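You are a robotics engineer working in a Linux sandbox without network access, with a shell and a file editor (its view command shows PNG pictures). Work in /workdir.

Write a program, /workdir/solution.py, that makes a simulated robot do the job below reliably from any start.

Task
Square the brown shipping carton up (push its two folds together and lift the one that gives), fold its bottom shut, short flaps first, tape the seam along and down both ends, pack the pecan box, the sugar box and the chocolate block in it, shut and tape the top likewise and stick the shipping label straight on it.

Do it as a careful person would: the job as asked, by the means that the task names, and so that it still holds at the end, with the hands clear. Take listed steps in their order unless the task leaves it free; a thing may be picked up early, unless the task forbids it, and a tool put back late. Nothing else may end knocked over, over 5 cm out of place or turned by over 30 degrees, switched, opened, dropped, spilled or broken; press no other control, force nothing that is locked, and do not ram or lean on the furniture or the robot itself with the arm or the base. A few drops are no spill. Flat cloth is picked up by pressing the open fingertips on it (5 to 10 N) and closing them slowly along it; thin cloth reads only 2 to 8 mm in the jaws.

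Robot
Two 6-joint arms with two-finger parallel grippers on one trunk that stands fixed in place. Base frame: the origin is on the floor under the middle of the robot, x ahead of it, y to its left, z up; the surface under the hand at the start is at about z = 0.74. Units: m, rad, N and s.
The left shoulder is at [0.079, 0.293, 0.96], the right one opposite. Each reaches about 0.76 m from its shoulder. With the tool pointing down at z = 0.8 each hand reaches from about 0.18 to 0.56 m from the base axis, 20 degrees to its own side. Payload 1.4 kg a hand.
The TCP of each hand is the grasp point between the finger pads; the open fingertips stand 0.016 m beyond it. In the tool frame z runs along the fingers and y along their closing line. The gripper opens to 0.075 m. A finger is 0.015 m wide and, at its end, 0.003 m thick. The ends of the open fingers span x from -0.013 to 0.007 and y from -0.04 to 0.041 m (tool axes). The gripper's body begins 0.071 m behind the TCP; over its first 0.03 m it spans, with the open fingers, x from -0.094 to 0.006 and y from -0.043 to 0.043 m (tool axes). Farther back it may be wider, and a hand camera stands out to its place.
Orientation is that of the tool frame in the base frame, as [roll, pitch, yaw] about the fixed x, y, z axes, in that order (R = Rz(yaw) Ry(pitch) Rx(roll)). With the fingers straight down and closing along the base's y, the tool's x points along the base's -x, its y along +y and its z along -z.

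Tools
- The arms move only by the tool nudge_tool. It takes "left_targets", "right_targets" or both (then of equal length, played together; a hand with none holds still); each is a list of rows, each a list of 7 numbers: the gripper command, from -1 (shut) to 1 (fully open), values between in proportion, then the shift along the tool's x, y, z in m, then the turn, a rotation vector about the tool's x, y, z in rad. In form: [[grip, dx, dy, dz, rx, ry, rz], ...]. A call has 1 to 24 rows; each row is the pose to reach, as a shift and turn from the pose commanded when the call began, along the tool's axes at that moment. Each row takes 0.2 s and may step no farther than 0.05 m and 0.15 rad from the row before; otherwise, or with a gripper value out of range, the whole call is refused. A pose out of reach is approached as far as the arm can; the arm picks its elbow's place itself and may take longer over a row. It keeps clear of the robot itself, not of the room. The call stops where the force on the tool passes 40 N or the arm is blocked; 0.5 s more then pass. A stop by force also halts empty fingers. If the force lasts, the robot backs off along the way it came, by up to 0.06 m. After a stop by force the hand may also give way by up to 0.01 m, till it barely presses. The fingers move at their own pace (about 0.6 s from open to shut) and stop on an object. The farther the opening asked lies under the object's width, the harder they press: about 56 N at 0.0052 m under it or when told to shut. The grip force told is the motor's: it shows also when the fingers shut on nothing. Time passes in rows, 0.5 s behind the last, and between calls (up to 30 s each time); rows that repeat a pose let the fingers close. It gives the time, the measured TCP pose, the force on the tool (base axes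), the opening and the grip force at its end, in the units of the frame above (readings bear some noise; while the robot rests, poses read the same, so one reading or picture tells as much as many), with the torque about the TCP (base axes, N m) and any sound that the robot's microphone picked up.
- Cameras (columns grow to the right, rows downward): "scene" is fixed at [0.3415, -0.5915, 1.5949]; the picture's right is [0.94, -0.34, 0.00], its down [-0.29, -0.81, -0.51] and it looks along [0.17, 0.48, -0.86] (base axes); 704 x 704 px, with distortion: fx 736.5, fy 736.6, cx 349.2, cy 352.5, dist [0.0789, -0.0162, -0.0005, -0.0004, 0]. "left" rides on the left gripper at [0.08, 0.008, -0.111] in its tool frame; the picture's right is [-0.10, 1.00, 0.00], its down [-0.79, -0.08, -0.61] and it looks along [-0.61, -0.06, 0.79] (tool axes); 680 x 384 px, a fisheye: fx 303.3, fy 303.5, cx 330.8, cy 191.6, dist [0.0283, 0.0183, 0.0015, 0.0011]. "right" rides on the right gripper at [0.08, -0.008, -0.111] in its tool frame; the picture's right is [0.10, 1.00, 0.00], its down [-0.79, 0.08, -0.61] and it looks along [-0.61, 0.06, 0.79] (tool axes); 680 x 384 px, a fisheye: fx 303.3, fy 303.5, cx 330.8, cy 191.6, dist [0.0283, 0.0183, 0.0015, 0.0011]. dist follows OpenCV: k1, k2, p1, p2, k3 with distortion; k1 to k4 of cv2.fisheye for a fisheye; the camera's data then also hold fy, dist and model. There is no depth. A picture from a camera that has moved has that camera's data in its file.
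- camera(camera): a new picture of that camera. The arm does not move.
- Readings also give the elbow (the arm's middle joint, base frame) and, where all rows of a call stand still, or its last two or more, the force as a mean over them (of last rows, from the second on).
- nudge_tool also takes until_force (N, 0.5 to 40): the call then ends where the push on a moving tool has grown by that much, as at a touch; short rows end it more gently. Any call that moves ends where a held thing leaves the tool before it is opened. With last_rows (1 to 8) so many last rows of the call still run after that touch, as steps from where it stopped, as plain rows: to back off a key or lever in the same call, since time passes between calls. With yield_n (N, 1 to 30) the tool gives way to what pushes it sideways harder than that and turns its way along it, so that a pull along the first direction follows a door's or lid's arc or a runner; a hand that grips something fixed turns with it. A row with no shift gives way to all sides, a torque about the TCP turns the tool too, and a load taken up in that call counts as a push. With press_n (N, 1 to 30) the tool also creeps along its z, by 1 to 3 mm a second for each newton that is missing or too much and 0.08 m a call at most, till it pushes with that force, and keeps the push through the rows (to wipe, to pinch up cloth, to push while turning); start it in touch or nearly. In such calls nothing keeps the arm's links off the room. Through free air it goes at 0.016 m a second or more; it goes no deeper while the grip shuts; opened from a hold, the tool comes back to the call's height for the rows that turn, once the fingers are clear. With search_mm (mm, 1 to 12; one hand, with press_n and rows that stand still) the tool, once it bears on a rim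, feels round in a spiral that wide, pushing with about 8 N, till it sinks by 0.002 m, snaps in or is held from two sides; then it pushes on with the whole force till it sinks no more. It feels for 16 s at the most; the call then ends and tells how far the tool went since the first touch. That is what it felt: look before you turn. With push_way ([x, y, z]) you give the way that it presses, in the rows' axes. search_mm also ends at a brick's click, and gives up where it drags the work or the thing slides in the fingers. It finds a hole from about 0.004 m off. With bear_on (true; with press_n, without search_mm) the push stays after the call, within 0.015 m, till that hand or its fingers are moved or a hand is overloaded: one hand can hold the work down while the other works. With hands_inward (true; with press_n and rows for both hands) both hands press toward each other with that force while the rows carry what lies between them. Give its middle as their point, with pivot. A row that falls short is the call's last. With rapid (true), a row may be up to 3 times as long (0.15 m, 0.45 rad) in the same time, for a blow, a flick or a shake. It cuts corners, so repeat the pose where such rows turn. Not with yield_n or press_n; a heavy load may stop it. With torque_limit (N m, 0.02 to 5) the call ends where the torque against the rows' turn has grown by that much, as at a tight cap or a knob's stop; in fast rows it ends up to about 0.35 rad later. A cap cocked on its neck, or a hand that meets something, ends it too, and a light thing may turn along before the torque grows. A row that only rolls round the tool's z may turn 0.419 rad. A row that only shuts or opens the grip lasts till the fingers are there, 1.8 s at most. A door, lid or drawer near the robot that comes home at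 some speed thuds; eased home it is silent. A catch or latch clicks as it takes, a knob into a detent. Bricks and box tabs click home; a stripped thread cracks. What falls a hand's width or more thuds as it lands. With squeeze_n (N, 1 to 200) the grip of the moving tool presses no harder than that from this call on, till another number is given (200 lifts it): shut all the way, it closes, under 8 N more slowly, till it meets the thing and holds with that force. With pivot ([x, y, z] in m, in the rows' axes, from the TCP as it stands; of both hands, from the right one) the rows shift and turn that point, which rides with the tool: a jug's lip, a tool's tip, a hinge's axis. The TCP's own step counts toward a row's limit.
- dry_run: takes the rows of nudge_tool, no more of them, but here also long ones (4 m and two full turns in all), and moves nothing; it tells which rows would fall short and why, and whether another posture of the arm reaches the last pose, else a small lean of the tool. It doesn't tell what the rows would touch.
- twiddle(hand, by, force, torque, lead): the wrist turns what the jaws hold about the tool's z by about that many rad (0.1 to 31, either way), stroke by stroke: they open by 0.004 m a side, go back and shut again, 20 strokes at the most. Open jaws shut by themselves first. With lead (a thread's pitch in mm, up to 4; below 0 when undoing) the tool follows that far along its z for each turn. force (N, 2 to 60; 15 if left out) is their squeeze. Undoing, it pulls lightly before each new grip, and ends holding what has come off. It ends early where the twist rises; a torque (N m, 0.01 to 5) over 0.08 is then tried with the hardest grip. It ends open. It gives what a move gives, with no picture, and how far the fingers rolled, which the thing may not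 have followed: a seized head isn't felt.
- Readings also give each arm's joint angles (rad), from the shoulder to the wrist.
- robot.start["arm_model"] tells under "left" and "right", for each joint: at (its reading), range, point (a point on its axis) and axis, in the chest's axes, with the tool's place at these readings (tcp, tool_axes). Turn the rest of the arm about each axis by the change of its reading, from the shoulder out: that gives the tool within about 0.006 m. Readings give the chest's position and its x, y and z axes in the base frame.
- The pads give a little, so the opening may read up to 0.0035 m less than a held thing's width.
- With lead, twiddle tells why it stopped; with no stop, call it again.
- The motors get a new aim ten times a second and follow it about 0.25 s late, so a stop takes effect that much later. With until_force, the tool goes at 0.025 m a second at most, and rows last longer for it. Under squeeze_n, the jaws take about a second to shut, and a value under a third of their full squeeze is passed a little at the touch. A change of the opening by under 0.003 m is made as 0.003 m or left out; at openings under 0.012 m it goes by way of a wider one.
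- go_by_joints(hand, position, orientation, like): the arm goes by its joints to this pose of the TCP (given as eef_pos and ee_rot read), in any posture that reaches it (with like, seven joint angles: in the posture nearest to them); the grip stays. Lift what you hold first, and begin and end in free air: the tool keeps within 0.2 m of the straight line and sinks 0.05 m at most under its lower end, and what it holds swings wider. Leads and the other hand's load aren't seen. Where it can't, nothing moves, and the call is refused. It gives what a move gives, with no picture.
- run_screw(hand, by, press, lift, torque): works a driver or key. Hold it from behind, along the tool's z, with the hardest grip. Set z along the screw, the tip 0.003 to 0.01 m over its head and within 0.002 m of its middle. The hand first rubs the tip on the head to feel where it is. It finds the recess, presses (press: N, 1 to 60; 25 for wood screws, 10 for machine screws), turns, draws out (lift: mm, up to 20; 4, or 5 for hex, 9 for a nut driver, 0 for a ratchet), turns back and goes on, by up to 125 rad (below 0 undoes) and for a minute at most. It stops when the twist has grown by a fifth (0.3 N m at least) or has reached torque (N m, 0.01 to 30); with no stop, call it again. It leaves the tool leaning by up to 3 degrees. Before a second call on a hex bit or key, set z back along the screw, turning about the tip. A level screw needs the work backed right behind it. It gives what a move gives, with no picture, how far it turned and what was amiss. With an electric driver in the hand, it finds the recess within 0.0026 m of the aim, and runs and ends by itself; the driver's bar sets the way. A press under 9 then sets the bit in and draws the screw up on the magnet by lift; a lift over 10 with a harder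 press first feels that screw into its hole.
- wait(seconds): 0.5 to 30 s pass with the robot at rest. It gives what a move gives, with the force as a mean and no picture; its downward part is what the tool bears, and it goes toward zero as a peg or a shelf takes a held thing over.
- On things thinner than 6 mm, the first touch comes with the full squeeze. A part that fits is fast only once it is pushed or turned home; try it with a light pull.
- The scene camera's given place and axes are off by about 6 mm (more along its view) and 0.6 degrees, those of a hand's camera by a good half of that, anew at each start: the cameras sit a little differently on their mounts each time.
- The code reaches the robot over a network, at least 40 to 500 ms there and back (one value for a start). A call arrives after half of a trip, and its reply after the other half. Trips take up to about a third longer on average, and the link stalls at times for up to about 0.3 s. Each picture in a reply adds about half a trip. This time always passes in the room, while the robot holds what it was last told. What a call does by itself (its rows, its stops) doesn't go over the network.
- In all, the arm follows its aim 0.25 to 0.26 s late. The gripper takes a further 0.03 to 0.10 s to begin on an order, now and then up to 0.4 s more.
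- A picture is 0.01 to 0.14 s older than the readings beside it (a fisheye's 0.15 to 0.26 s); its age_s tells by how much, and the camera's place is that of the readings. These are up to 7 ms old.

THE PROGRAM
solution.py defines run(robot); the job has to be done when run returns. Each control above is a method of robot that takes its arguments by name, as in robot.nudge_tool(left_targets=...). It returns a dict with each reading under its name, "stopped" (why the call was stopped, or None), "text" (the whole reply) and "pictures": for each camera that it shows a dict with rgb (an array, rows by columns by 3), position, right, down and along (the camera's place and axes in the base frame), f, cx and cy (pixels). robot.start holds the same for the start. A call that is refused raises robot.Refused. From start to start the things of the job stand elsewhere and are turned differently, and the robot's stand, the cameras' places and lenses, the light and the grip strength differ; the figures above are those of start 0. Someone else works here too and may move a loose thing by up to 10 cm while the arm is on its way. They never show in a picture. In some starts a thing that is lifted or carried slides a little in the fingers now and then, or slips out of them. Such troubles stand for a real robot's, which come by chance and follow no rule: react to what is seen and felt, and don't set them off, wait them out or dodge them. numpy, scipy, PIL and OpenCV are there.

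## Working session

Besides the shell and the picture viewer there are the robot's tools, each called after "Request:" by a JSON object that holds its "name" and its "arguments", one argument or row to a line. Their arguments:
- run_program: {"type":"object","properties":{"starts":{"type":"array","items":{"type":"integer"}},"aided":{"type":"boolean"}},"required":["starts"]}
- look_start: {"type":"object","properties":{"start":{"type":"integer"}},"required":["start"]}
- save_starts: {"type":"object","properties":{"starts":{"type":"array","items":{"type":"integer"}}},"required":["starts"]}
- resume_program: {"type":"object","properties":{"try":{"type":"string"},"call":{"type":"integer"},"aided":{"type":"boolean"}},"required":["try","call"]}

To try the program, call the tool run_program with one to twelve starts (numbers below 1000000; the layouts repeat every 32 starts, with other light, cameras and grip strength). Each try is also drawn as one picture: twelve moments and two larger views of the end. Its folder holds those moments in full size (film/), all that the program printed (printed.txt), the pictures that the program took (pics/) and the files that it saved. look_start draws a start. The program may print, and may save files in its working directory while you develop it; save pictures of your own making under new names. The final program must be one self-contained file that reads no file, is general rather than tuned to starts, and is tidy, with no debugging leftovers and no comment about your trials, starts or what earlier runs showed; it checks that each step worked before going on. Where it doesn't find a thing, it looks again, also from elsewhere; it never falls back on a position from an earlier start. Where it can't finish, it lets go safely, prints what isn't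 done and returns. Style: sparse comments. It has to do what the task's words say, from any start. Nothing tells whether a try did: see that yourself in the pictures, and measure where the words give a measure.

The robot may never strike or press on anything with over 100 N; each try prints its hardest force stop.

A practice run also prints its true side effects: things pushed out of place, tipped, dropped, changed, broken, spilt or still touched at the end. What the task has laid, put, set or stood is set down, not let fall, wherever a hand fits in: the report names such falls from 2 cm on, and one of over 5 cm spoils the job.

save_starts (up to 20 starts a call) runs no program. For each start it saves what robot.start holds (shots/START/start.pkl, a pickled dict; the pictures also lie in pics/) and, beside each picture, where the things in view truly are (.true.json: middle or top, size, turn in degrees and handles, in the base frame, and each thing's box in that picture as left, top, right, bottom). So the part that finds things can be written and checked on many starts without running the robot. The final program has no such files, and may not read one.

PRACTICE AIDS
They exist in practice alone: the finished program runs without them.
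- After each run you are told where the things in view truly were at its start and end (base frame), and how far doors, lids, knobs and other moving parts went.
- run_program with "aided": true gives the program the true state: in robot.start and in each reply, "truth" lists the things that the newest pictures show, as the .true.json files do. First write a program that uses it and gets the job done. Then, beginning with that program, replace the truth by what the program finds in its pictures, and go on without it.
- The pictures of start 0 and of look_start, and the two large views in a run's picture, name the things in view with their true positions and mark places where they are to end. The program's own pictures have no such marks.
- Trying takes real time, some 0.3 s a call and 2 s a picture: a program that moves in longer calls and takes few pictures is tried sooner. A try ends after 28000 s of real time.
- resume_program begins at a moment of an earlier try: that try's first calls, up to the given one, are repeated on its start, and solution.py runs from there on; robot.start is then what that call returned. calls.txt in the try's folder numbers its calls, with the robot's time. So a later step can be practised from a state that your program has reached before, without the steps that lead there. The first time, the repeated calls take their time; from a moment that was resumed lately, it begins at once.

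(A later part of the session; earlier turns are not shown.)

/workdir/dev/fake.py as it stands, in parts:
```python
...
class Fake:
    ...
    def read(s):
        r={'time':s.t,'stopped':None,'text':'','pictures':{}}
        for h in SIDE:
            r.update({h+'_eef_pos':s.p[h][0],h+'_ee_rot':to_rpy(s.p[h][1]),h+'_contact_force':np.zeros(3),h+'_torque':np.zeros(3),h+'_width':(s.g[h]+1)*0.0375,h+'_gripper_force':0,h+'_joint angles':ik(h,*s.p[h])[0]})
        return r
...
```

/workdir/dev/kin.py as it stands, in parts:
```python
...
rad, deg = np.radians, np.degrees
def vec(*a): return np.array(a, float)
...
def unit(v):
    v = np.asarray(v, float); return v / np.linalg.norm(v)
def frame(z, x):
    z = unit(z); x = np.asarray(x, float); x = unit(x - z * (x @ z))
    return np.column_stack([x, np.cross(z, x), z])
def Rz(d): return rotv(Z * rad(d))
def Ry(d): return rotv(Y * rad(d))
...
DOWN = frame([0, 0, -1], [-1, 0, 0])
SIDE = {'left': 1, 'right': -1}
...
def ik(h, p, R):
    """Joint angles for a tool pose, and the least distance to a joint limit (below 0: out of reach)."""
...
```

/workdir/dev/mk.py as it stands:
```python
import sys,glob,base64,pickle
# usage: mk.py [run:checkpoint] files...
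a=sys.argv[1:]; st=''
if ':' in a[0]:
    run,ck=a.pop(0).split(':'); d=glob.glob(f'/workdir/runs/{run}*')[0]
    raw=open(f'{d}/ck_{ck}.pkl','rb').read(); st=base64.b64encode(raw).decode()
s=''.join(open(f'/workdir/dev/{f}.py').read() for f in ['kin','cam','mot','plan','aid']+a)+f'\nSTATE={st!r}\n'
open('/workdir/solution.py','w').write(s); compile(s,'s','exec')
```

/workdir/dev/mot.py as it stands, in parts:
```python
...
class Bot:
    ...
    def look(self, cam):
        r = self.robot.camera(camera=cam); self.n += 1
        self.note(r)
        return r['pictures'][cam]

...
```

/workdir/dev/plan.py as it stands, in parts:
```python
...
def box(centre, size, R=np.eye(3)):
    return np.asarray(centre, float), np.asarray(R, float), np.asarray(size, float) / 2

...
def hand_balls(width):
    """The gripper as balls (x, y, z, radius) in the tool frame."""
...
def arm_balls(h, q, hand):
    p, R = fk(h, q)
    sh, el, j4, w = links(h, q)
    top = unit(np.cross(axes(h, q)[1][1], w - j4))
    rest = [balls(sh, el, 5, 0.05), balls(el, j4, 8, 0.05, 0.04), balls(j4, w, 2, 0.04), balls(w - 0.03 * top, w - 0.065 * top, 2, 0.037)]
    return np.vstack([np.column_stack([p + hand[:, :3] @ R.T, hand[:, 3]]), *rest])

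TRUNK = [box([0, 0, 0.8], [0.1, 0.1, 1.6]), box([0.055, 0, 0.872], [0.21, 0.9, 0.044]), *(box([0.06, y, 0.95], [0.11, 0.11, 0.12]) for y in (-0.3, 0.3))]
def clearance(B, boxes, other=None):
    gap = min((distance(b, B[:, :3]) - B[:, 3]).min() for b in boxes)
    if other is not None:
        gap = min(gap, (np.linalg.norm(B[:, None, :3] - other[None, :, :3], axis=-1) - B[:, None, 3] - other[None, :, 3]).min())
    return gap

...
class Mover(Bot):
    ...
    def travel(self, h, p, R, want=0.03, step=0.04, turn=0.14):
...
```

View /tmp/a.png

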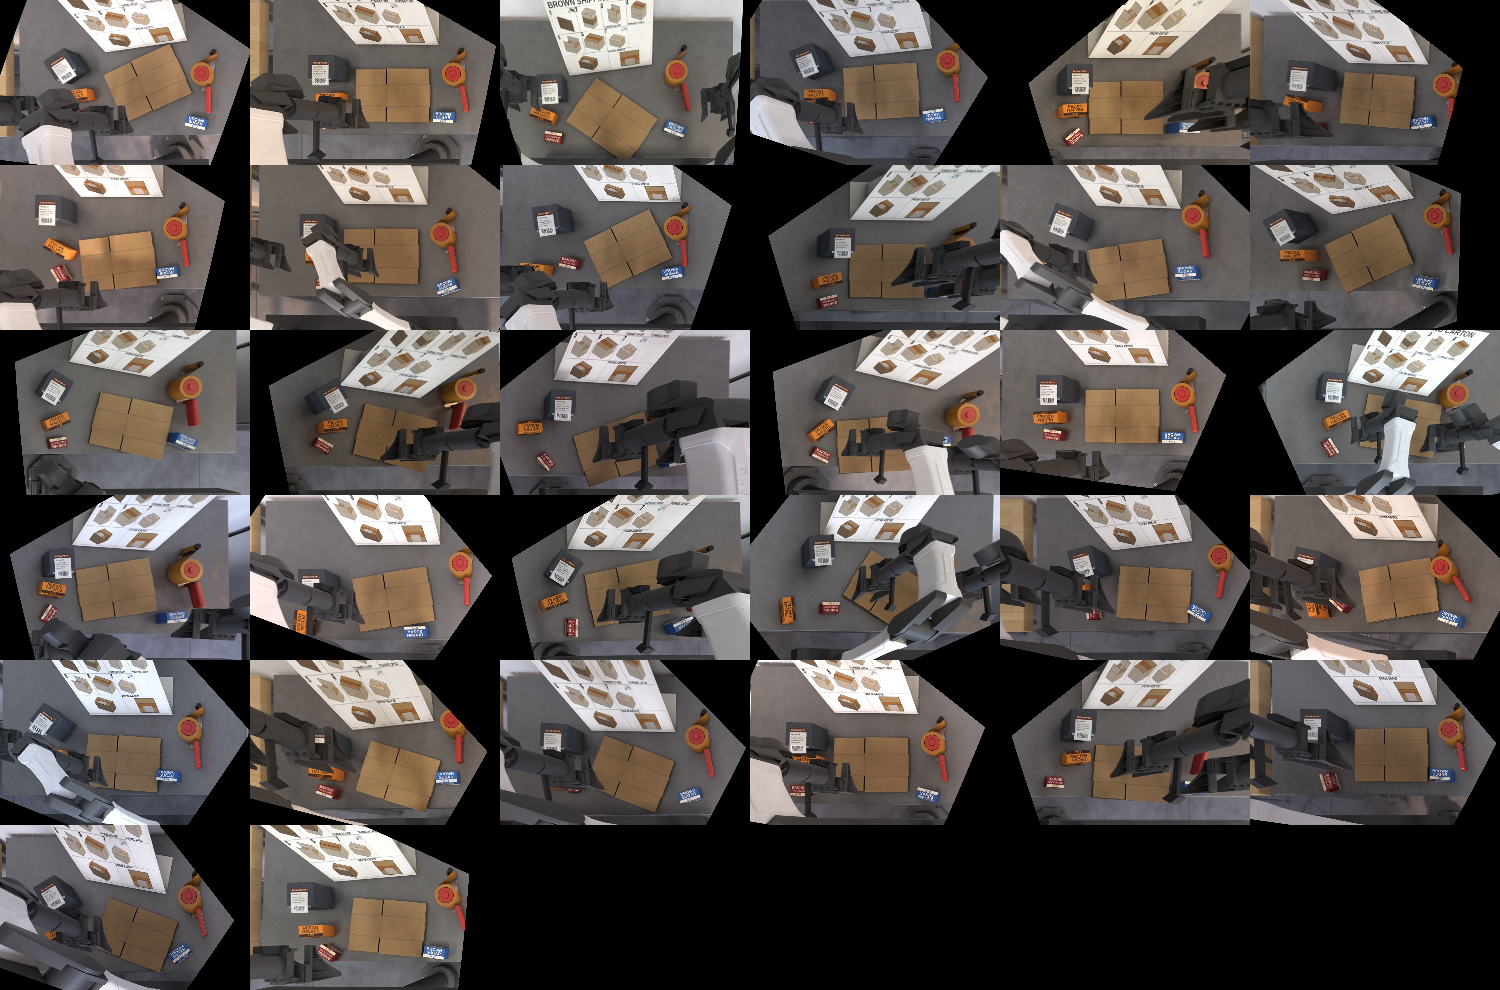

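```bash
cd /workdir; cat > dev/gz.py <<'E'
EYE = vec(0.08, 0, -0.111)
def gaze(eye, target, spin=0, over=12):
    """The tool pose that puts the hand's camera at eye, with the target in the free half of its picture."""
    d = unit(target - eye)
    R = frame(d, -Z) @ Rz(spin) @ Ry(37.6 - over)
    return eye - R @ EYE, R
def around(h, target, bearing, rise, far, spin=0):
    s = SIDE[h]
    return gaze(target + Rz(-s * bearing) @ Ry(rise) @ vec(-far, 0, 0), target, s * spin)
E
cat > /tmp/t.py <<'E'
for f in ['kin','cam','mot','plan','gz']: exec(open(f'/workdir/dev/{f}.py').read())
T=vec(0.44,0,0.76); hb=hand_balls(0.075)
W=[box([0.75,0,0.85],[0.26,0.9,0.32]),box([0.5,0,0.75],[1,2,0.16])]
for bearing in (20,45,70,90):
  for rise in (35,50,65):
    s=''
    for far in (0.34,0.42,0.5):
      for spin in (-50,0,50):
        p,R=around('left',T,bearing,rise,far,spin); q,m=ik('left',p,R)
        if m>0.2:
            B=arm_balls('left',q,hb); c=min(clearance(B,W),clearance(B[:len(hb)],TRUNK))
            if c>0.03: s+=' | %.2f %d %s y%.2f'%(far,spin,deg(q).round().astype(int).tolist(),B[:,1].min())
    print(bearing,rise,s)
E
python3 /tmp/t.py
```

```text
20 35  | 0.34 0 [50, 3, 122, 29, 104, 27] y-0.01 | 0.42 -50 [36, -32, 149, 22, 81, 60] y0.06 | 0.42 0 [58, -11, 124, 43, 107, 34] y0.01 | 0.50 -50 [45, -51, 144, 44, 87, 67] y0.08 | 0.50 0 [69, -21, 121, 60, 112, 45] y0.04
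20 50  | 0.34 -50 [29, 5, 118, 32, 74, 55] y0.02 | 0.34 0 [44, 20, 90, 56, 96, 23] y-0.03 | 0.34 50 [60, 29, 85, 62, 119, -5] y-0.10 | 0.42 -50 [30, -9, 117, 46, 75, 57] y0.04 | 0.42 0 [47, 10, 90, 67, 97, 26] y-0.01 | 0.42 50 [65, 20, 84, 74, 120, 1] y-0.09 | 0.50 -50 [33, -19, 111, 62, 76, 59] y0.06
20 65  | 0.34 -50 [27, 26, 83, 61, 72, 54] y0.00 | 0.42 -50 [28, 18, 77, 74, 72, 55] y0.02
45 35  | 0.34 0 [34, 0, 126, 25, 84, -10] y0.04 | 0.42 -50 [5, -7, 129, 40, 51, 6] y0.13 | 0.42 0 [30, -18, 130, 39, 83, -13] y0.09 | 0.42 50 [59, -24, 144, 27, 117, -35] y0.07 | 0.50 -50 [-7, -17, 126, 64, 49, -9] y0.18 | 0.50 0 [25, -32, 127, 57, 80, -18] y0.13 | 0.50 50 [66, -41, 140, 52, 121, -28] y0.11
45 50  | 0.34 -50 [19, 20, 99, 50, 63, 20] y0.06 | 0.34 0 [36, 19, 93, 54, 88, -8] y-0.00 | 0.34 50 [53, 11, 111, 39, 112, -39] y-0.02 | 0.42 -50 [15, 8, 99, 63, 62, 16] y0.09 | 0.42 0 [35, 7, 93, 66, 87, -10] y0.03 | 0.42 50 [55, -3, 111, 53, 113, -37] y0.02 | 0.50 50 [57, -13, 105, 69, 113, -35] y0.05
45 65  | 0.34 50 [51, 32, 73, 69, 110, -40] y-0.08
70 35  | 0.34 0 [20, 11, 113, 36, 68, -46] y0.08 | 0.42 -50 [-1, 28, 87, 75, 49, -35] y0.18 | 0.42 0 [10, 1, 112, 51, 65, -56] y0.15 | 0.42 50 [19, -26, 146, 20, 76, -86] y0.14 | 0.50 0 [-2, -4, 106, 68, 62, -69] y0.21 | 0.50 50 [0, -36, 139, 42, 65, -102] y0.21
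70 50  | 0.34 0 [30, 24, 85, 60, 81, -39] y0.03 | 0.34 50 [40, 2, 122, 27, 96, -74] y0.03 | 0.42 0 [24, 16, 82, 72, 80, -45] y0.07 | 0.42 50 [35, -11, 119, 42, 93, -79] y0.07 | 0.50 50 [27, -19, 111, 58, 89, -86] y0.12
70 65  | 0.34 50 [47, 20, 92, 53, 105, -71] y-0.03 | 0.42 50 [44, 13, 85, 67, 104, -73] y-0.00
90 35  | 0.34 0 [15, 26, 91, 54, 62, -73] y0.11 | 0.42 0 [6, 24, 84, 69, 61, -84] y0.17
90 50  | 0.34 0 [26, 33, 72, 69, 77, -63] y0.05 | 0.34 50 [29, 5, 119, 29, 81, -102] y0.05
90 65  | 0.34 50 [41, 15, 98, 47, 97, -96] y-0.01 | 0.42 50 [36, 10, 88, 61, 95, -100] y0.02
```

```bash
cd /workdir; cat > dev/e28.py <<'E'
def run(robot):
    b=Mover(robot); b.world['things']=box([0.5,0,0.75],[0.7,2,0.14]); b.world['leaflet']=box([0.76,0,0.85],[0.26,0.9,0.32])
    T=vec(0.44,0,0.76); data=[]
    def shot(c):
        p=dict(b.look(c)); data.append((c,p,{k:v for k,v in b.r.items() if k not in('pictures','truth','text')}))
    for h in SIDE: b.travel(h,*around(h,T,70,35,0.5))
    shot('scene')
    for h,s in SIDE.items():
        shot(h)
        for pose in [around(h,T,*o) for o in ((70,35,0.42,-50),(20,50,0.34,-50),(20,50,0.34,0),(45,35,0.42,50),(70,50,0.34,50))]+[(vec(0.42,0.15*s,0.88),Ry(-20)@DOWN),(vec(0.45,0.05*s,0.89),Rz(-75*s)@Ry(-15)@DOWN),(vec(0.38,0.1*s,0.9),Rz(-30*s)@Ry(-45)@DOWN)]:
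            b.travel(h,*pose); shot(h)
        b.travel(h,*around(h,T,70,35,0.5))
    pickle.dump((data,{k:v for k,v in robot.start.items() if k!='truth'},b.truth),open('data.pkl','wb'))
E
python3 dev/mk.py gz e28
```

```text
(no output)
```

Request:
{"name": "run_program", "arguments": {
  "starts": [4,6,13,19,21,30],
  "aided": true
}}

```text
start 4: the program ran to its end; ended at 48 s after 39 calls; force stops 0; side effects: none; picture: runs/064_start4/film.png
truly, at the start (base frame, m): brown shipping carton middle [0.425, 0.05, 0.742], turned -90.0 degrees; pecan box middle [0.403, 0.26, 0.762], turned -87.0 degrees; brown shipping carton inside top [0.375, 0.05, 0.823], turned -90.0 degrees; sugar box middle [0.315, -0.3, 0.762], turned -92.0 degrees; chocolate block middle [0.273, 0.247, 0.753], turned 129.0 degrees; shipping label middle [0.518, 0.26, 0.815], turned -90.0 degrees; brown shipping carton back bottom flap middle [0.329, -0.11, 0.751], turned to 0.0 degrees (shut 90.0, open 0.0); brown shipping carton front bottom flap middle [0.329, 0.05, 0.742], turned to 0.0 degrees (shut 90.0, open 0.0); brown shipping carton left bottom flap middle [0.333, 0.08, 0.748], turned to 0.0 degrees (shut 90.0, open 0.0); brown shipping carton back wall middle [0.425, -0.11, 0.751], turned to 178.0 degrees (shut 90.0, open 0.0); brown shipping carton left wall middle [0.425, 0.08, 0.748], turned to 2.0 degrees (shut 90.0, open 0.0); brown shipping carton back top flap middle [0.521, -0.11, 0.751], turned to 0.0 degrees (shut 90.0, open 0.0); brown shipping carton front top flap middle [0.521, 0.05, 0.742], turned to 0.0 degrees (shut 90.0, open 0.0); brown shipping carton left top flap middle [0.517, 0.08, 0.748], turned to 0.0 degrees (shut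 90.0, open 0.0); label feeder middle [0.544, 0.26, 0.777], turned -90.0 degrees; red tape gun middle [0.489, -0.366, 0.769], turned 10.0 degrees
truly, at the end (base frame, m): brown shipping carton middle [0.425, 0.05, 0.742], turned -90.0 degrees; pecan box middle [0.403, 0.26, 0.762], turned -87.0 degrees; brown shipping carton inside top [0.375, 0.05, 0.823], turned -90.0 degrees; sugar box middle [0.315, -0.3, 0.762], turned -92.0 degrees; chocolate block middle [0.273, 0.247, 0.753], turned 129.0 degrees; shipping label middle [0.518, 0.26, 0.815], turned -90.0 degrees; brown shipping carton right bottom flap middle [0.333, -0.14, 0.745], turned to -0.0 degrees (shut 90.0, open 0.0); brown shipping carton back bottom flap middle [0.329, -0.11, 0.751], turned to 0.0 degrees (shut 90.0, open 0.0); brown shipping carton right wall middle [0.425, -0.14, 0.745], turned to 2.0 degrees (shut 90.0, open 0.0); red tape gun middle [0.489, -0.366, 0.769], turned 10.0 degrees; label feeder middle [0.544, 0.26, 0.777], turned -90.0 degrees; brown shipping carton back wall middle [0.425, -0.11, 0.751], turned to 178.0 degrees (shut 90.0, open 0.0); brown shipping carton left bottom flap middle [0.333, 0.08, 0.748], turned to 0.0 degrees (shut 90.0, open 0.0); brown shipping carton left wall middle [0.425, 0.08, 0.748], turned to 2.0 degrees (shut 90.0, open 0.0); brown shipping carton front bottom flap middle [0.329, 0.05, 0.742], turned to 0.0 degrees (shut 90.0, open 0.0); brown shipping carton right top flap middle [0.517, -0.14, 0.745], turned to -0.0 degrees (shut 90.0, open 0.0)
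truly, parts that move: brown shipping carton back bottom flap turns from 90 (shut) to 0 (open) degrees: 0 at the start, 0 to 0 on the way, 0 at the end; brown shipping carton front bottom flap turns from 90 (shut) to 0 (open) degrees: 0 at the start, 0 to 0 on the way, 0 at the end; brown shipping carton left bottom flap turns from 90 (shut) to 0 (open) degrees: 0 at the start, 0 to 0 on the way, 0 at the end; brown shipping carton back wall turns from 90 (shut) to 0 (open) degrees: 178 at the start, 178 to 178 on the way, 178 at the end; brown shipping carton left wall turns from 90 (shut) to 0 (open) degrees: 2 at the start, 2 to 2 on the way, 2 at the end; brown shipping carton back top flap turns from 90 (shut) to 0 (open) degrees: 0 at the start, 0 to 0 on the way, 0 at the end; brown shipping carton front top flap turns from 90 (shut) to 0 (open) degrees: 0 at the start, 0 to 0 on the way, 0 at the end; brown shipping carton left top flap turns from 90 (shut) to 0 (open) degrees: 0 at the start, 0 to 0 on the way, 0 at the end

start 6: the program ran to its end; ended at 50 s after 39 calls; force stops 0; side effects: none; picture: runs/064_start6/film.png
truly, at the start (base frame, m): brown shipping carton middle [0.454, 0.108, 0.742], turned -83.0 degrees; pecan box middle [0.525, 0.306, 0.762], turned -119.0 degrees; brown shipping carton inside top [0.404, 0.102, 0.823], turned -83.0 degrees; sugar box middle [0.409, -0.235, 0.762], turned -83.0 degrees; chocolate block middle [0.398, 0.311, 0.753], turned -149.0 degrees; shipping label middle [0.686, 0.313, 0.815], turned -92.0 degrees; brown shipping carton back bottom flap middle [0.377, -0.062, 0.751], turned to 0.0 degrees (shut 90.0, open 0.0); brown shipping carton right bottom flap middle [0.384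, -0.092, 0.745], turned to -0.0 degrees (shut 90.0, open 0.0); brown shipping carton front bottom flap middle [0.358, 0.097, 0.742], turned to 0.0 degrees (shut 90.0, open 0.0); brown shipping carton left bottom flap middle [0.358, 0.127, 0.748], turned to 0.0 degrees (shut 90.0, open 0.0); brown shipping carton back wall middle [0.472, -0.051, 0.751], turned to 178.0 degrees (shut 90.0, open 0.0); brown shipping carton left wall middle [0.45, 0.138, 0.748], turned to 2.0 degrees (shut 90.0, open 0.0); brown shipping carton right wall middle [0.476, -0.081, 0.745], turned to 2.0 degrees (shut 90.0, open 0.0); brown shipping carton left top flap middle [0.542, 0.149, 0.748], turned to 0.0 degrees (shut 90.0, open 0.0); brown shipping carton front top flap middle [0.549, 0.119, 0.742], turned to 0.0 degrees (shut 90.0, open 0.0); brown shipping carton back top flap middle [0.568, -0.04, 0.751], turned to 0.0 degrees (shut 90.0, open 0.0)
truly, at the end (base frame, m): brown shipping carton middle [0.454, 0.108, 0.742], turned -83.0 degrees; pecan box middle [0.525, 0.306, 0.762], turned -119.0 degrees; brown shipping carton inside top [0.404, 0.102, 0.823], turned -83.0 degrees; sugar box middle [0.409, -0.235, 0.762], turned -83.0 degrees; chocolate block middle [0.398, 0.311, 0.753], turned -149.0 degrees; shipping label middle [0.686, 0.313, 0.815], turned -92.0 degrees; brown shipping carton left bottom flap middle [0.358, 0.127, 0.748], turned to 0.0 degrees (shut 90.0, open 0.0); brown shipping carton left wall middle [0.45, 0.138, 0.748], turned to 2.0 degrees (shut 90.0, open 0.0); brown shipping carton right bottom flap middle [0.384, -0.092, 0.745], turned to -0.0 degrees (shut 90.0, open 0.0); brown shipping carton front bottom flap middle [0.358, 0.097, 0.742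], turned to 0.0 degrees (shut 90.0, open 0.0); brown shipping carton back bottom flap middle [0.377, -0.062, 0.751], turned to 0.0 degrees (shut 90.0, open 0.0); brown shipping carton right wall middle [0.476, -0.081, 0.745], turned to 2.0 degrees (shut 90.0, open 0.0); brown shipping carton left top flap middle [0.542, 0.149, 0.748], turned to 0.0 degrees (shut 90.0, open 0.0); brown shipping carton back wall middle [0.472, -0.051, 0.751], turned to 178.0 degrees (shut 90.0, open 0.0); red tape gun middle [0.589, -0.29, 0.769], turned 8.0 degrees; brown shipping carton front top flap middle [0.549, 0.119, 0.742], turned to 0.0 degrees (shut 90.0, open 0.0)
truly, parts that move: brown shipping carton back bottom flap turns from 90 (shut) to 0 (open) degrees: 0 at the start, 0 to 0 on the way, 0 at the end; brown shipping carton right bottom flap turns from 90 (shut) to 0 (open) degrees: -0 at the start, -0 to -0 on the way, -0 at the end; brown shipping carton front bottom flap turns from 90 (shut) to 0 (open) degrees: 0 at the start, 0 to 0 on the way, 0 at the end; brown shipping carton left bottom flap turns from 90 (shut) to 0 (open) degrees: 0 at the start, 0 to 0 on the way, 0 at the end; brown shipping carton back wall turns from 90 (shut) to 0 (open) degrees: 178 at the start, 178 to 178 on the way, 178 at the end; brown shipping carton left wall turns from 90 (shut) to 0 (open) degrees: 2 at the start, 2 to 2 on the way, 2 at the end; brown shipping carton right wall turns from 90 (shut) to 0 (open) degrees: 2 at the start, 2 to 2 on the way, 2 at the end; brown shipping carton left top flap turns from 90 (shut) to 0 (open) degrees: 0 at the start, 0 to 0 on the way, 0 at the end

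start 13: the program ran to its end; ended at 63 s after 39 calls; force stops 0; side effects: none; picture: runs/064_start13/film.png
truly, at the start (base frame, m): brown shipping carton middle [0.442, -0.057, 0.742], turned -105.0 degrees; pecan box middle [0.477, 0.201, 0.762], turned -85.0 degrees; brown shipping carton inside top [0.394, -0.044, 0.823], turned -105.0 degrees; sugar box middle [0.389, -0.401, 0.762], turned -75.0 degrees; chocolate block middle [0.381, 0.245, 0.753], turned 59.0 degrees; shipping label middle [0.593, 0.225, 0.815], turned -60.0 degrees; brown shipping carton back bottom flap middle [0.308, -0.186, 0.751], turned to 0.0 degrees (shut 90.0, open 0.0); brown shipping carton back wall middle [0.401, -0.211, 0.751], turned to 178.0 degrees (shut 90.0, open 0.0); brown shipping carton back top flap middle [0.494, -0.236, 0.751], turned to 0.0 degrees (shut 90.0, open 0.0); brown shipping carton front bottom flap middle [0.349, -0.032, 0.742], turned to 0.0 degrees (shut 90.0, open 0.0); brown shipping carton left bottom flap middle [0.361, -0.004, 0.748], turned to 0.0 degrees (shut 90.0, open 0.0); brown shipping carton left wall middle [0.45, -0.028, 0.748], turned to 2.0 degrees (shut 90.0, open 0.0); brown shipping carton front top flap middle [0.535, -0.082, 0.742], turned to 0.0 degrees (shut 90.0, open 0.0); brown shipping carton left top flap middle [0.539, -0.052, 0.748], turned to 0.0 degrees (shut 90.0, open 0.0); label feeder middle [0.615, 0.238, 0.777], turned -60.0 degrees; leaflet middle [0.756, -0.083, 0.873], turned -99.0 degrees
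truly, at the end (base frame, m): brown shipping carton middle [0.442, -0.057, 0.742], turned -105.0 degrees; pecan box middle [0.477, 0.201, 0.762], turned -85.0 degrees; brown shipping carton inside top [0.394, -0.044, 0.823], turned -105.0 degrees; sugar box middle [0.389, -0.401, 0.762], turned -75.0 degrees; chocolate block middle [0.381, 0.245, 0.753], turned 59.0 degrees; shipping label middle [0.593, 0.225, 0.815], turned -60.0 degrees; brown shipping carton right wall middle [0.393, -0.24, 0.745], turned to 2.0 degrees (shut 90.0, open 0.0); brown shipping carton back wall middle [0.401, -0.211, 0.751], turned to 178.0 degrees (shut 90.0, open 0.0); brown shipping carton right bottom flap middle [0.304, -0.216, 0.745], turned to -0.0 degrees (shut 90.0, open 0.0); brown shipping carton back bottom flap middle [0.308, -0.186, 0.751], turned to 0.0 degrees (shut 90.0, open 0.0); brown shipping carton right top flap middle [0.482, -0.264, 0.745], turned to -0.0 degrees (shut 90.0, open 0.0); brown shipping carton back top flap middle [0.494, -0.236, 0.751], turned to 0.0 degrees (shut 90.0, open 0.0); brown shipping carton front bottom flap middle [0.349, -0.032, 0.742], turned to 0.0 degrees (shut 90.0, open 0.0); label feeder middle [0.615, 0.238, 0.777], turned -60.0 degrees; brown shipping carton left wall middle [0.45, -0.028, 0.748], turned to 2.0 degrees (shut 90.0, open 0.0); brown shipping carton left bottom flap middle [0.361, -0.004, 0.748], turned to 0.0 degrees (shut 90.0, open 0.0)
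truly, parts that move: brown shipping carton back bottom flap turns from 90 (shut) to 0 (open) degrees: 0 at the start, 0 to 0 on the way, 0 at the end; brown shipping carton back wall turns from 90 (shut) to 0 (open) degrees: 178 at the start, 178 to 178 on the way, 178 at the end; brown shipping carton back top flap turns from 90 (shut) to 0 (open) degrees: 0 at the start, 0 to 0 on the way, 0 at the end; brown shipping carton front bottom flap turns from 90 (shut) to 0 (open) degrees: 0 at the start, 0 to 0 on the way, 0 at the end; brown shipping carton left bottom flap turns from 90 (shut) to 0 (open) degrees: 0 at the start, 0 to 0 on the way, 0 at the end; brown shipping carton left wall turns from 90 (shut) to 0 (open) degrees: 2 at the start, 2 to 2 on the way, 2 at the end; brown shipping carton front top flap turns from 90 (shut) to 0 (open) degrees: 0 at the start, 0 to 0 on the way, 0 at the end; brown shipping carton left top flap turns from 90 (shut) to 0 (open) degrees: 0 at the start, 0 to 0 on the way, 0 at the end

start 19: the program ran to its end; ended at 64 s after 39 calls; force stops 0; side effects: none; picture: runs/064_start19/film.png
truly, at the start (base frame, m): brown shipping carton middle [0.413, -0.019, 0.742], turned -81.0 degrees; pecan box middle [0.305, 0.321, 0.762], turned 175.0 degrees; brown shipping carton inside top [0.364, -0.027, 0.823], turned -81.0 degrees; sugar box middle [0.26, -0.221, 0.762], turned 91.0 degrees; chocolate block middle [0.365, 0.206, 0.753], turned -107.0 degrees; shipping label middle [0.458, 0.232, 0.815], turned -89.0 degrees; brown shipping carton front bottom flap middle [0.318, -0.034, 0.742], turned to 0.0 degrees (shut 90.0, open 0.0); brown shipping carton left bottom flap middle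 [0.317, -0.004, 0.748], turned to 0.0 degrees (shut 90.0, open 0.0); brown shipping carton back bottom flap middle [0.343, -0.192, 0.751], turned to 0.0 degrees (shut 90.0, open 0.0); brown shipping carton left wall middle [0.408, 0.011, 0.748], turned to 2.0 degrees (shut 90.0, open 0.0); brown shipping carton right bottom flap middle [0.351, -0.221, 0.745], turned to -0.0 degrees (shut 90.0, open 0.0); brown shipping carton back wall middle [0.438, -0.177, 0.751], turned to 178.0 degrees (shut 90.0, open 0.0); brown shipping carton right wall middle [0.442, -0.207, 0.745], turned to 2.0 degrees (shut 90.0, open 0.0); label feeder middle [0.484, 0.233, 0.777], turned -89.0 degrees; brown shipping carton left top flap middle [0.5, 0.025, 0.748], turned to 0.0 degrees (shut 90.0, open 0.0); brown shipping carton front top flap middle [0.508, -0.004, 0.742], turned to 0.0 degrees (shut 90.0, open 0.0)
truly, at the end (base frame, m): brown shipping carton middle [0.413, -0.019, 0.742], turned -81.0 degrees; pecan box middle [0.305, 0.321, 0.762], turned 175.0 degrees; brown shipping carton inside top [0.364, -0.027, 0.823], turned -81.0 degrees; sugar box middle [0.26, -0.221, 0.762], turned 91.0 degrees; chocolate block middle [0.365, 0.206, 0.753], turned -107.0 degrees; shipping label middle [0.458, 0.232, 0.815], turned -89.0 degrees; brown shipping carton right bottom flap middle [0.351, -0.221, 0.745], turned to -0.0 degrees (shut 90.0, open 0.0); brown shipping carton back bottom flap middle [0.343, -0.192, 0.751], turned to 0.0 degrees (shut 90.0, open 0.0); label feeder middle [0.484, 0.233, 0.777], turned -89.0 degrees; brown shipping carton right wall middle [0.442, -0.207, 0.745], turned to 2.0 degrees (shut 90.0, open 0.0); brown shipping carton back wall middle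 [0.438, -0.177, 0.751], turned to 178.0 degrees (shut 90.0, open 0.0); brown shipping carton right top flap middle [0.534, -0.193, 0.745], turned to -0.0 degrees (shut 90.0, open 0.0); brown shipping carton back top flap middle [0.533, -0.162, 0.751], turned to 0.0 degrees (shut 90.0, open 0.0); brown shipping carton front bottom flap middle [0.318, -0.034, 0.742], turned to 0.0 degrees (shut 90.0, open 0.0); brown shipping carton left bottom flap middle [0.317, -0.004, 0.748], turned to 0.0 degrees (shut 90.0, open 0.0); brown shipping carton left wall middle [0.408, 0.011, 0.748], turned to 2.0 degrees (shut 90.0, open 0.0)
truly, parts that move: brown shipping carton front bottom flap turns from 90 (shut) to 0 (open) degrees: 0 at the start, 0 to 0 on the way, 0 at the end; brown shipping carton left bottom flap turns from 90 (shut) to 0 (open) degrees: 0 at the start, 0 to 0 on the way, 0 at the end; brown shipping carton back bottom flap turns from 90 (shut) to 0 (open) degrees: 0 at the start, 0 to 0 on the way, 0 at the end; brown shipping carton left wall turns from 90 (shut) to 0 (open) degrees: 2 at the start, 2 to 2 on the way, 2 at the end; brown shipping carton right bottom flap turns from 90 (shut) to 0 (open) degrees: -0 at the start, -0 to -0 on the way, -0 at the end; brown shipping carton back wall turns from 90 (shut) to 0 (open) degrees: 178 at the start, 178 to 178 on the way, 178 at the end; brown shipping carton right wall turns from 90 (shut) to 0 (open) degrees: 2 at the start, 2 to 2 on the way, 2 at the end; brown shipping carton left top flap turns from 90 (shut) to 0 (open) degrees: 0 at the start, 0 to 0 on the way, 0 at the end

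start 21: the program ran to its end; ended at 50 s after 39 calls; force stops 0; side effects: none; picture: runs/064_start21/film.png
truly, at the start (base frame, m): brown shipping carton middle [0.513, -0.004, 0.742], turned -122.0 degrees; pecan box middle [0.366, 0.439, 0.762], turned 6.0 degrees; brown shipping carton inside top [0.471, 0.022, 0.823], turned -122.0 degrees; sugar box middle [0.326, -0.291, 0.762], turned -115.0 degrees; chocolate block middle [0.385, 0.226, 0.753], turned 90.0 degrees; shipping label middle [0.617, 0.3, 0.815], turned -85.0 degrees; brown shipping carton back bottom flap middle [0.347, -0.09, 0.751], turned to 0.0 degrees (shut 90.0, open 0.0); brown shipping carton right bottom flap middle [0.335, -0.117, 0.745], turned to -0.0 degrees (shut 90.0, open 0.0); brown shipping carton back wall middle [0.429, -0.14, 0.751], turned to 178.0 degrees (shut 90.0, open 0.0); brown shipping carton left bottom flap middle [0.45, 0.07, 0.748], turned to 0.0 degrees (shut 90.0, open 0.0); brown shipping carton front bottom flap middle [0.431, 0.047, 0.742], turned to 0.0 degrees (shut 90.0, open 0.0); brown shipping carton back top flap middle [0.511, -0.19, 0.751], turned to 0.0 degrees (shut 90.0, open 0.0); brown shipping carton left wall middle [0.529, 0.022, 0.748], turned to 2.0 degrees (shut 90.0, open 0.0); brown shipping carton front top flap middle [0.595, -0.054, 0.742], turned to 0.0 degrees (shut 90.0, open 0.0); brown shipping carton left top flap middle [0.607, -0.026, 0.748], turned to 0.0 degrees (shut 90.0, open 0.0); label feeder middle [0.643, 0.302, 0.777], turned -85.0 degrees
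truly, at the end (base frame, m): brown shipping carton middle [0.513, -0.004, 0.742], turned -122.0 degrees; pecan box middle [0.366, 0.439, 0.762], turned 6.0 degrees; brown shipping carton inside top [0.471, 0.022, 0.823], turned -122.0 degrees; sugar box middle [0.326, -0.291, 0.762], turned -115.0 degrees; chocolate block middle [0.385, 0.226, 0.753], turned 90.0 degrees; shipping label middle [0.617, 0.3, 0.815], turned -85.0 degrees; brown shipping carton right wall middle [0.413, -0.166, 0.745], turned to 2.0 degrees (shut 90.0, open 0.0); brown shipping carton back wall middle [0.429, -0.14, 0.751], turned to 178.0 degrees (shut 90.0, open 0.0); brown shipping carton right bottom flap middle [0.335, -0.117, 0.745], turned to -0.0 degrees (shut 90.0, open 0.0); brown shipping carton right top flap middle [0.492, -0.214, 0.745], turned to -0.0 degrees (shut 90.0, open 0.0); brown shipping carton back bottom flap middle [0.347, -0.09, 0.751], turned to 0.0 degrees (shut 90.0, open 0.0); brown shipping carton back top flap middle [0.511, -0.19, 0.751], turned to 0.0 degrees (shut 90.0, open 0.0); red tape gun middle [0.56, -0.309, 0.769], turned 5.0 degrees; brown shipping carton left bottom flap middle [0.45, 0.07, 0.748], turned to 0.0 degrees (shut 90.0, open 0.0); brown shipping carton front bottom flap middle [0.431, 0.047, 0.742], turned to 0.0 degrees (shut 90.0, open 0.0); label feeder middle [0.643, 0.302, 0.777], turned -85.0 degrees
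truly, parts that move: brown shipping carton back bottom flap turns from 90 (shut) to 0 (open) degrees: 0 at the start, 0 to 0 on the way, 0 at the end; brown shipping carton right bottom flap turns from 90 (shut) to 0 (open) degrees: -0 at the start, -0 to -0 on the way, -0 at the end; brown shipping carton back wall turns from 90 (shut) to 0 (open) degrees: 178 at the start, 178 to 178 on the way, 178 at the end; brown shipping carton left bottom flap turns from 90 (shut) to 0 (open) degrees: 0 at the start, 0 to 0 on the way, 0 at the end; brown shipping carton front bottom flap turns from 90 (shut) to 0 (open) degrees: 0 at the start, 0 to 0 on the way, 0 at the end; brown shipping carton back top flap turns from 90 (shut) to 0 (open) degrees: 0 at the start, 0 to 0 on the way, 0 at the end; brown shipping carton left wall turns from 90 (shut) to 0 (open) degrees: 2 at the start, 2 to 2 on the way, 2 at the end; brown shipping carton front top flap turns from 90 (shut) to 0 (open) degrees: 0 at the start, 0 to 0 on the way, 0 at the end

start 30: the program ran to its end; ended at 55 s after 39 calls; force stops 0; side effects: none; picture: runs/064_start30/film.png
truly, at the start (base frame, m): pecan box middle [0.411, 0.317, 0.762], turned -56.0 degrees; brown shipping carton inside top [0.392, 0.056, 0.823], turned -110.0 degrees; sugar box middle [0.309, -0.275, 0.762], turned -53.0 degrees; chocolate block middle [0.288, 0.29, 0.753], turned -78.0 degrees; shipping label middle [0.563, 0.306, 0.815], turned -59.0 degrees; brown shipping carton back bottom flap middle [0.293, -0.078, 0.751], turned to 0.0 degrees (shut 90.0, open 0.0); brown shipping carton right bottom flap middle [0.286, -0.107, 0.745], turned to -0.0 degrees (shut 90.0, open 0.0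); brown shipping carton back wall middle [0.383, -0.111, 0.751], turned to 178.0 degrees (shut 90.0, open 0.0); brown shipping carton front bottom flap middle [0.348, 0.072, 0.742], turned to 0.0 degrees (shut 90.0, open 0.0); brown shipping carton right wall middle [0.373, -0.139, 0.745], turned to 2.0 degrees (shut 90.0, open 0.0); brown shipping carton left bottom flap middle [0.362, 0.099, 0.748], turned to 0.0 degrees (shut 90.0, open 0.0); brown shipping carton left wall middle [0.449, 0.067, 0.748], turned to 2.0 degrees (shut 90.0, open 0.0); brown shipping carton back top flap middle [0.474, -0.144, 0.751], turned to 0.0 degrees (shut 90.0, open 0.0); brown shipping carton right top flap middle [0.459, -0.171, 0.745], turned to -0.0 degrees (shut 90.0, open 0.0); brown shipping carton front top flap middle [0.529, 0.006, 0.742], turned to 0.0 degrees (shut 90.0, open 0.0); label feeder middle [0.586, 0.319, 0.777], turned -59.0 degrees
truly, at the end (base frame, m): brown shipping carton middle [0.438, 0.039, 0.742], turned -110.0 degrees; pecan box middle [0.411, 0.317, 0.762], turned -56.0 degrees; brown shipping carton inside top [0.392, 0.056, 0.823], turned -110.0 degrees; sugar box middle [0.309, -0.275, 0.762], turned -53.0 degrees; chocolate block middle [0.288, 0.29, 0.753], turned -78.0 degrees; shipping label middle [0.563, 0.306, 0.815], turned -59.0 degrees; brown shipping carton right wall middle [0.373, -0.139, 0.745], turned to 2.0 degrees (shut 90.0, open 0.0); brown shipping carton back wall middle [0.383, -0.111, 0.751], turned to 178.0 degrees (shut 90.0, open 0.0); brown shipping carton right top flap middle [0.459, -0.171, 0.745], turned to -0.0 degrees (shut 90.0, open 0.0); brown shipping carton left bottom flap middle [0.362, 0.099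, 0.748], turned to 0.0 degrees (shut 90.0, open 0.0); brown shipping carton right bottom flap middle [0.286, -0.107, 0.745], turned to -0.0 degrees (shut 90.0, open 0.0); brown shipping carton back top flap middle [0.474, -0.144, 0.751], turned to 0.0 degrees (shut 90.0, open 0.0); brown shipping carton back bottom flap middle [0.293, -0.078, 0.751], turned to 0.0 degrees (shut 90.0, open 0.0); brown shipping carton front bottom flap middle [0.348, 0.072, 0.742], turned to 0.0 degrees (shut 90.0, open 0.0); red tape gun middle [0.542, -0.344, 0.769], turned 13.0 degrees; brown shipping carton left wall middle [0.449, 0.067, 0.748], turned to 2.0 degrees (shut 90.0, open 0.0)
truly, parts that move: brown shipping carton back bottom flap turns from 90 (shut) to 0 (open) degrees: 0 at the start, 0 to 0 on the way, 0 at the end; brown shipping carton right bottom flap turns from 90 (shut) to 0 (open) degrees: -0 at the start, -0 to -0 on the way, -0 at the end; brown shipping carton back wall turns from 90 (shut) to 0 (open) degrees: 178 at the start, 178 to 178 on the way, 178 at the end; brown shipping carton front bottom flap turns from 90 (shut) to 0 (open) degrees: 0 at the start, 0 to 0 on the way, 0 at the end; brown shipping carton right wall turns from 90 (shut) to 0 (open) degrees: 2 at the start, 2 to 2 on the way, 2 at the end; brown shipping carton left bottom flap turns from 90 (shut) to 0 (open) degrees: 0 at the start, 0 to 0 on the way, 0 at the end; brown shipping carton left wall turns from 90 (shut) to 0 (open) degrees: 2 at the start, 2 to 2 on the way, 2 at the end; brown shipping carton back top flap turns from 90 (shut) to 0 (open) degrees: 0 at the start, 0 to 0 on the way, 0 at the end
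```

```bash
cd /workdir; ls -la runs/06[4-9]*/data.pkl; tail -1 runs/069*/calls.txt
```

```text
-rw-r--r-- 1 agent agent 18677413 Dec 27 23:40 runs/064_start13/data.pkl
-rw-r--r-- 1 agent agent 18677053 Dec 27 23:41 runs/064_start19/data.pkl
-rw-r--r-- 1 agent agent 18677274 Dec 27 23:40 runs/064_start21/data.pkl
-rw-r--r-- 1 agent agent 18677284 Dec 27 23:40 runs/064_start30/data.pkl
-rw-r--r-- 1 agent agent 18677426 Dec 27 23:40 runs/064_start4/data.pkl
-rw-r--r-- 1 agent agent 18677109 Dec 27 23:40 runs/064_start6/data.pkltail: cannot open 'runs/069*/calls.txt' for reading: No such file or directory
```

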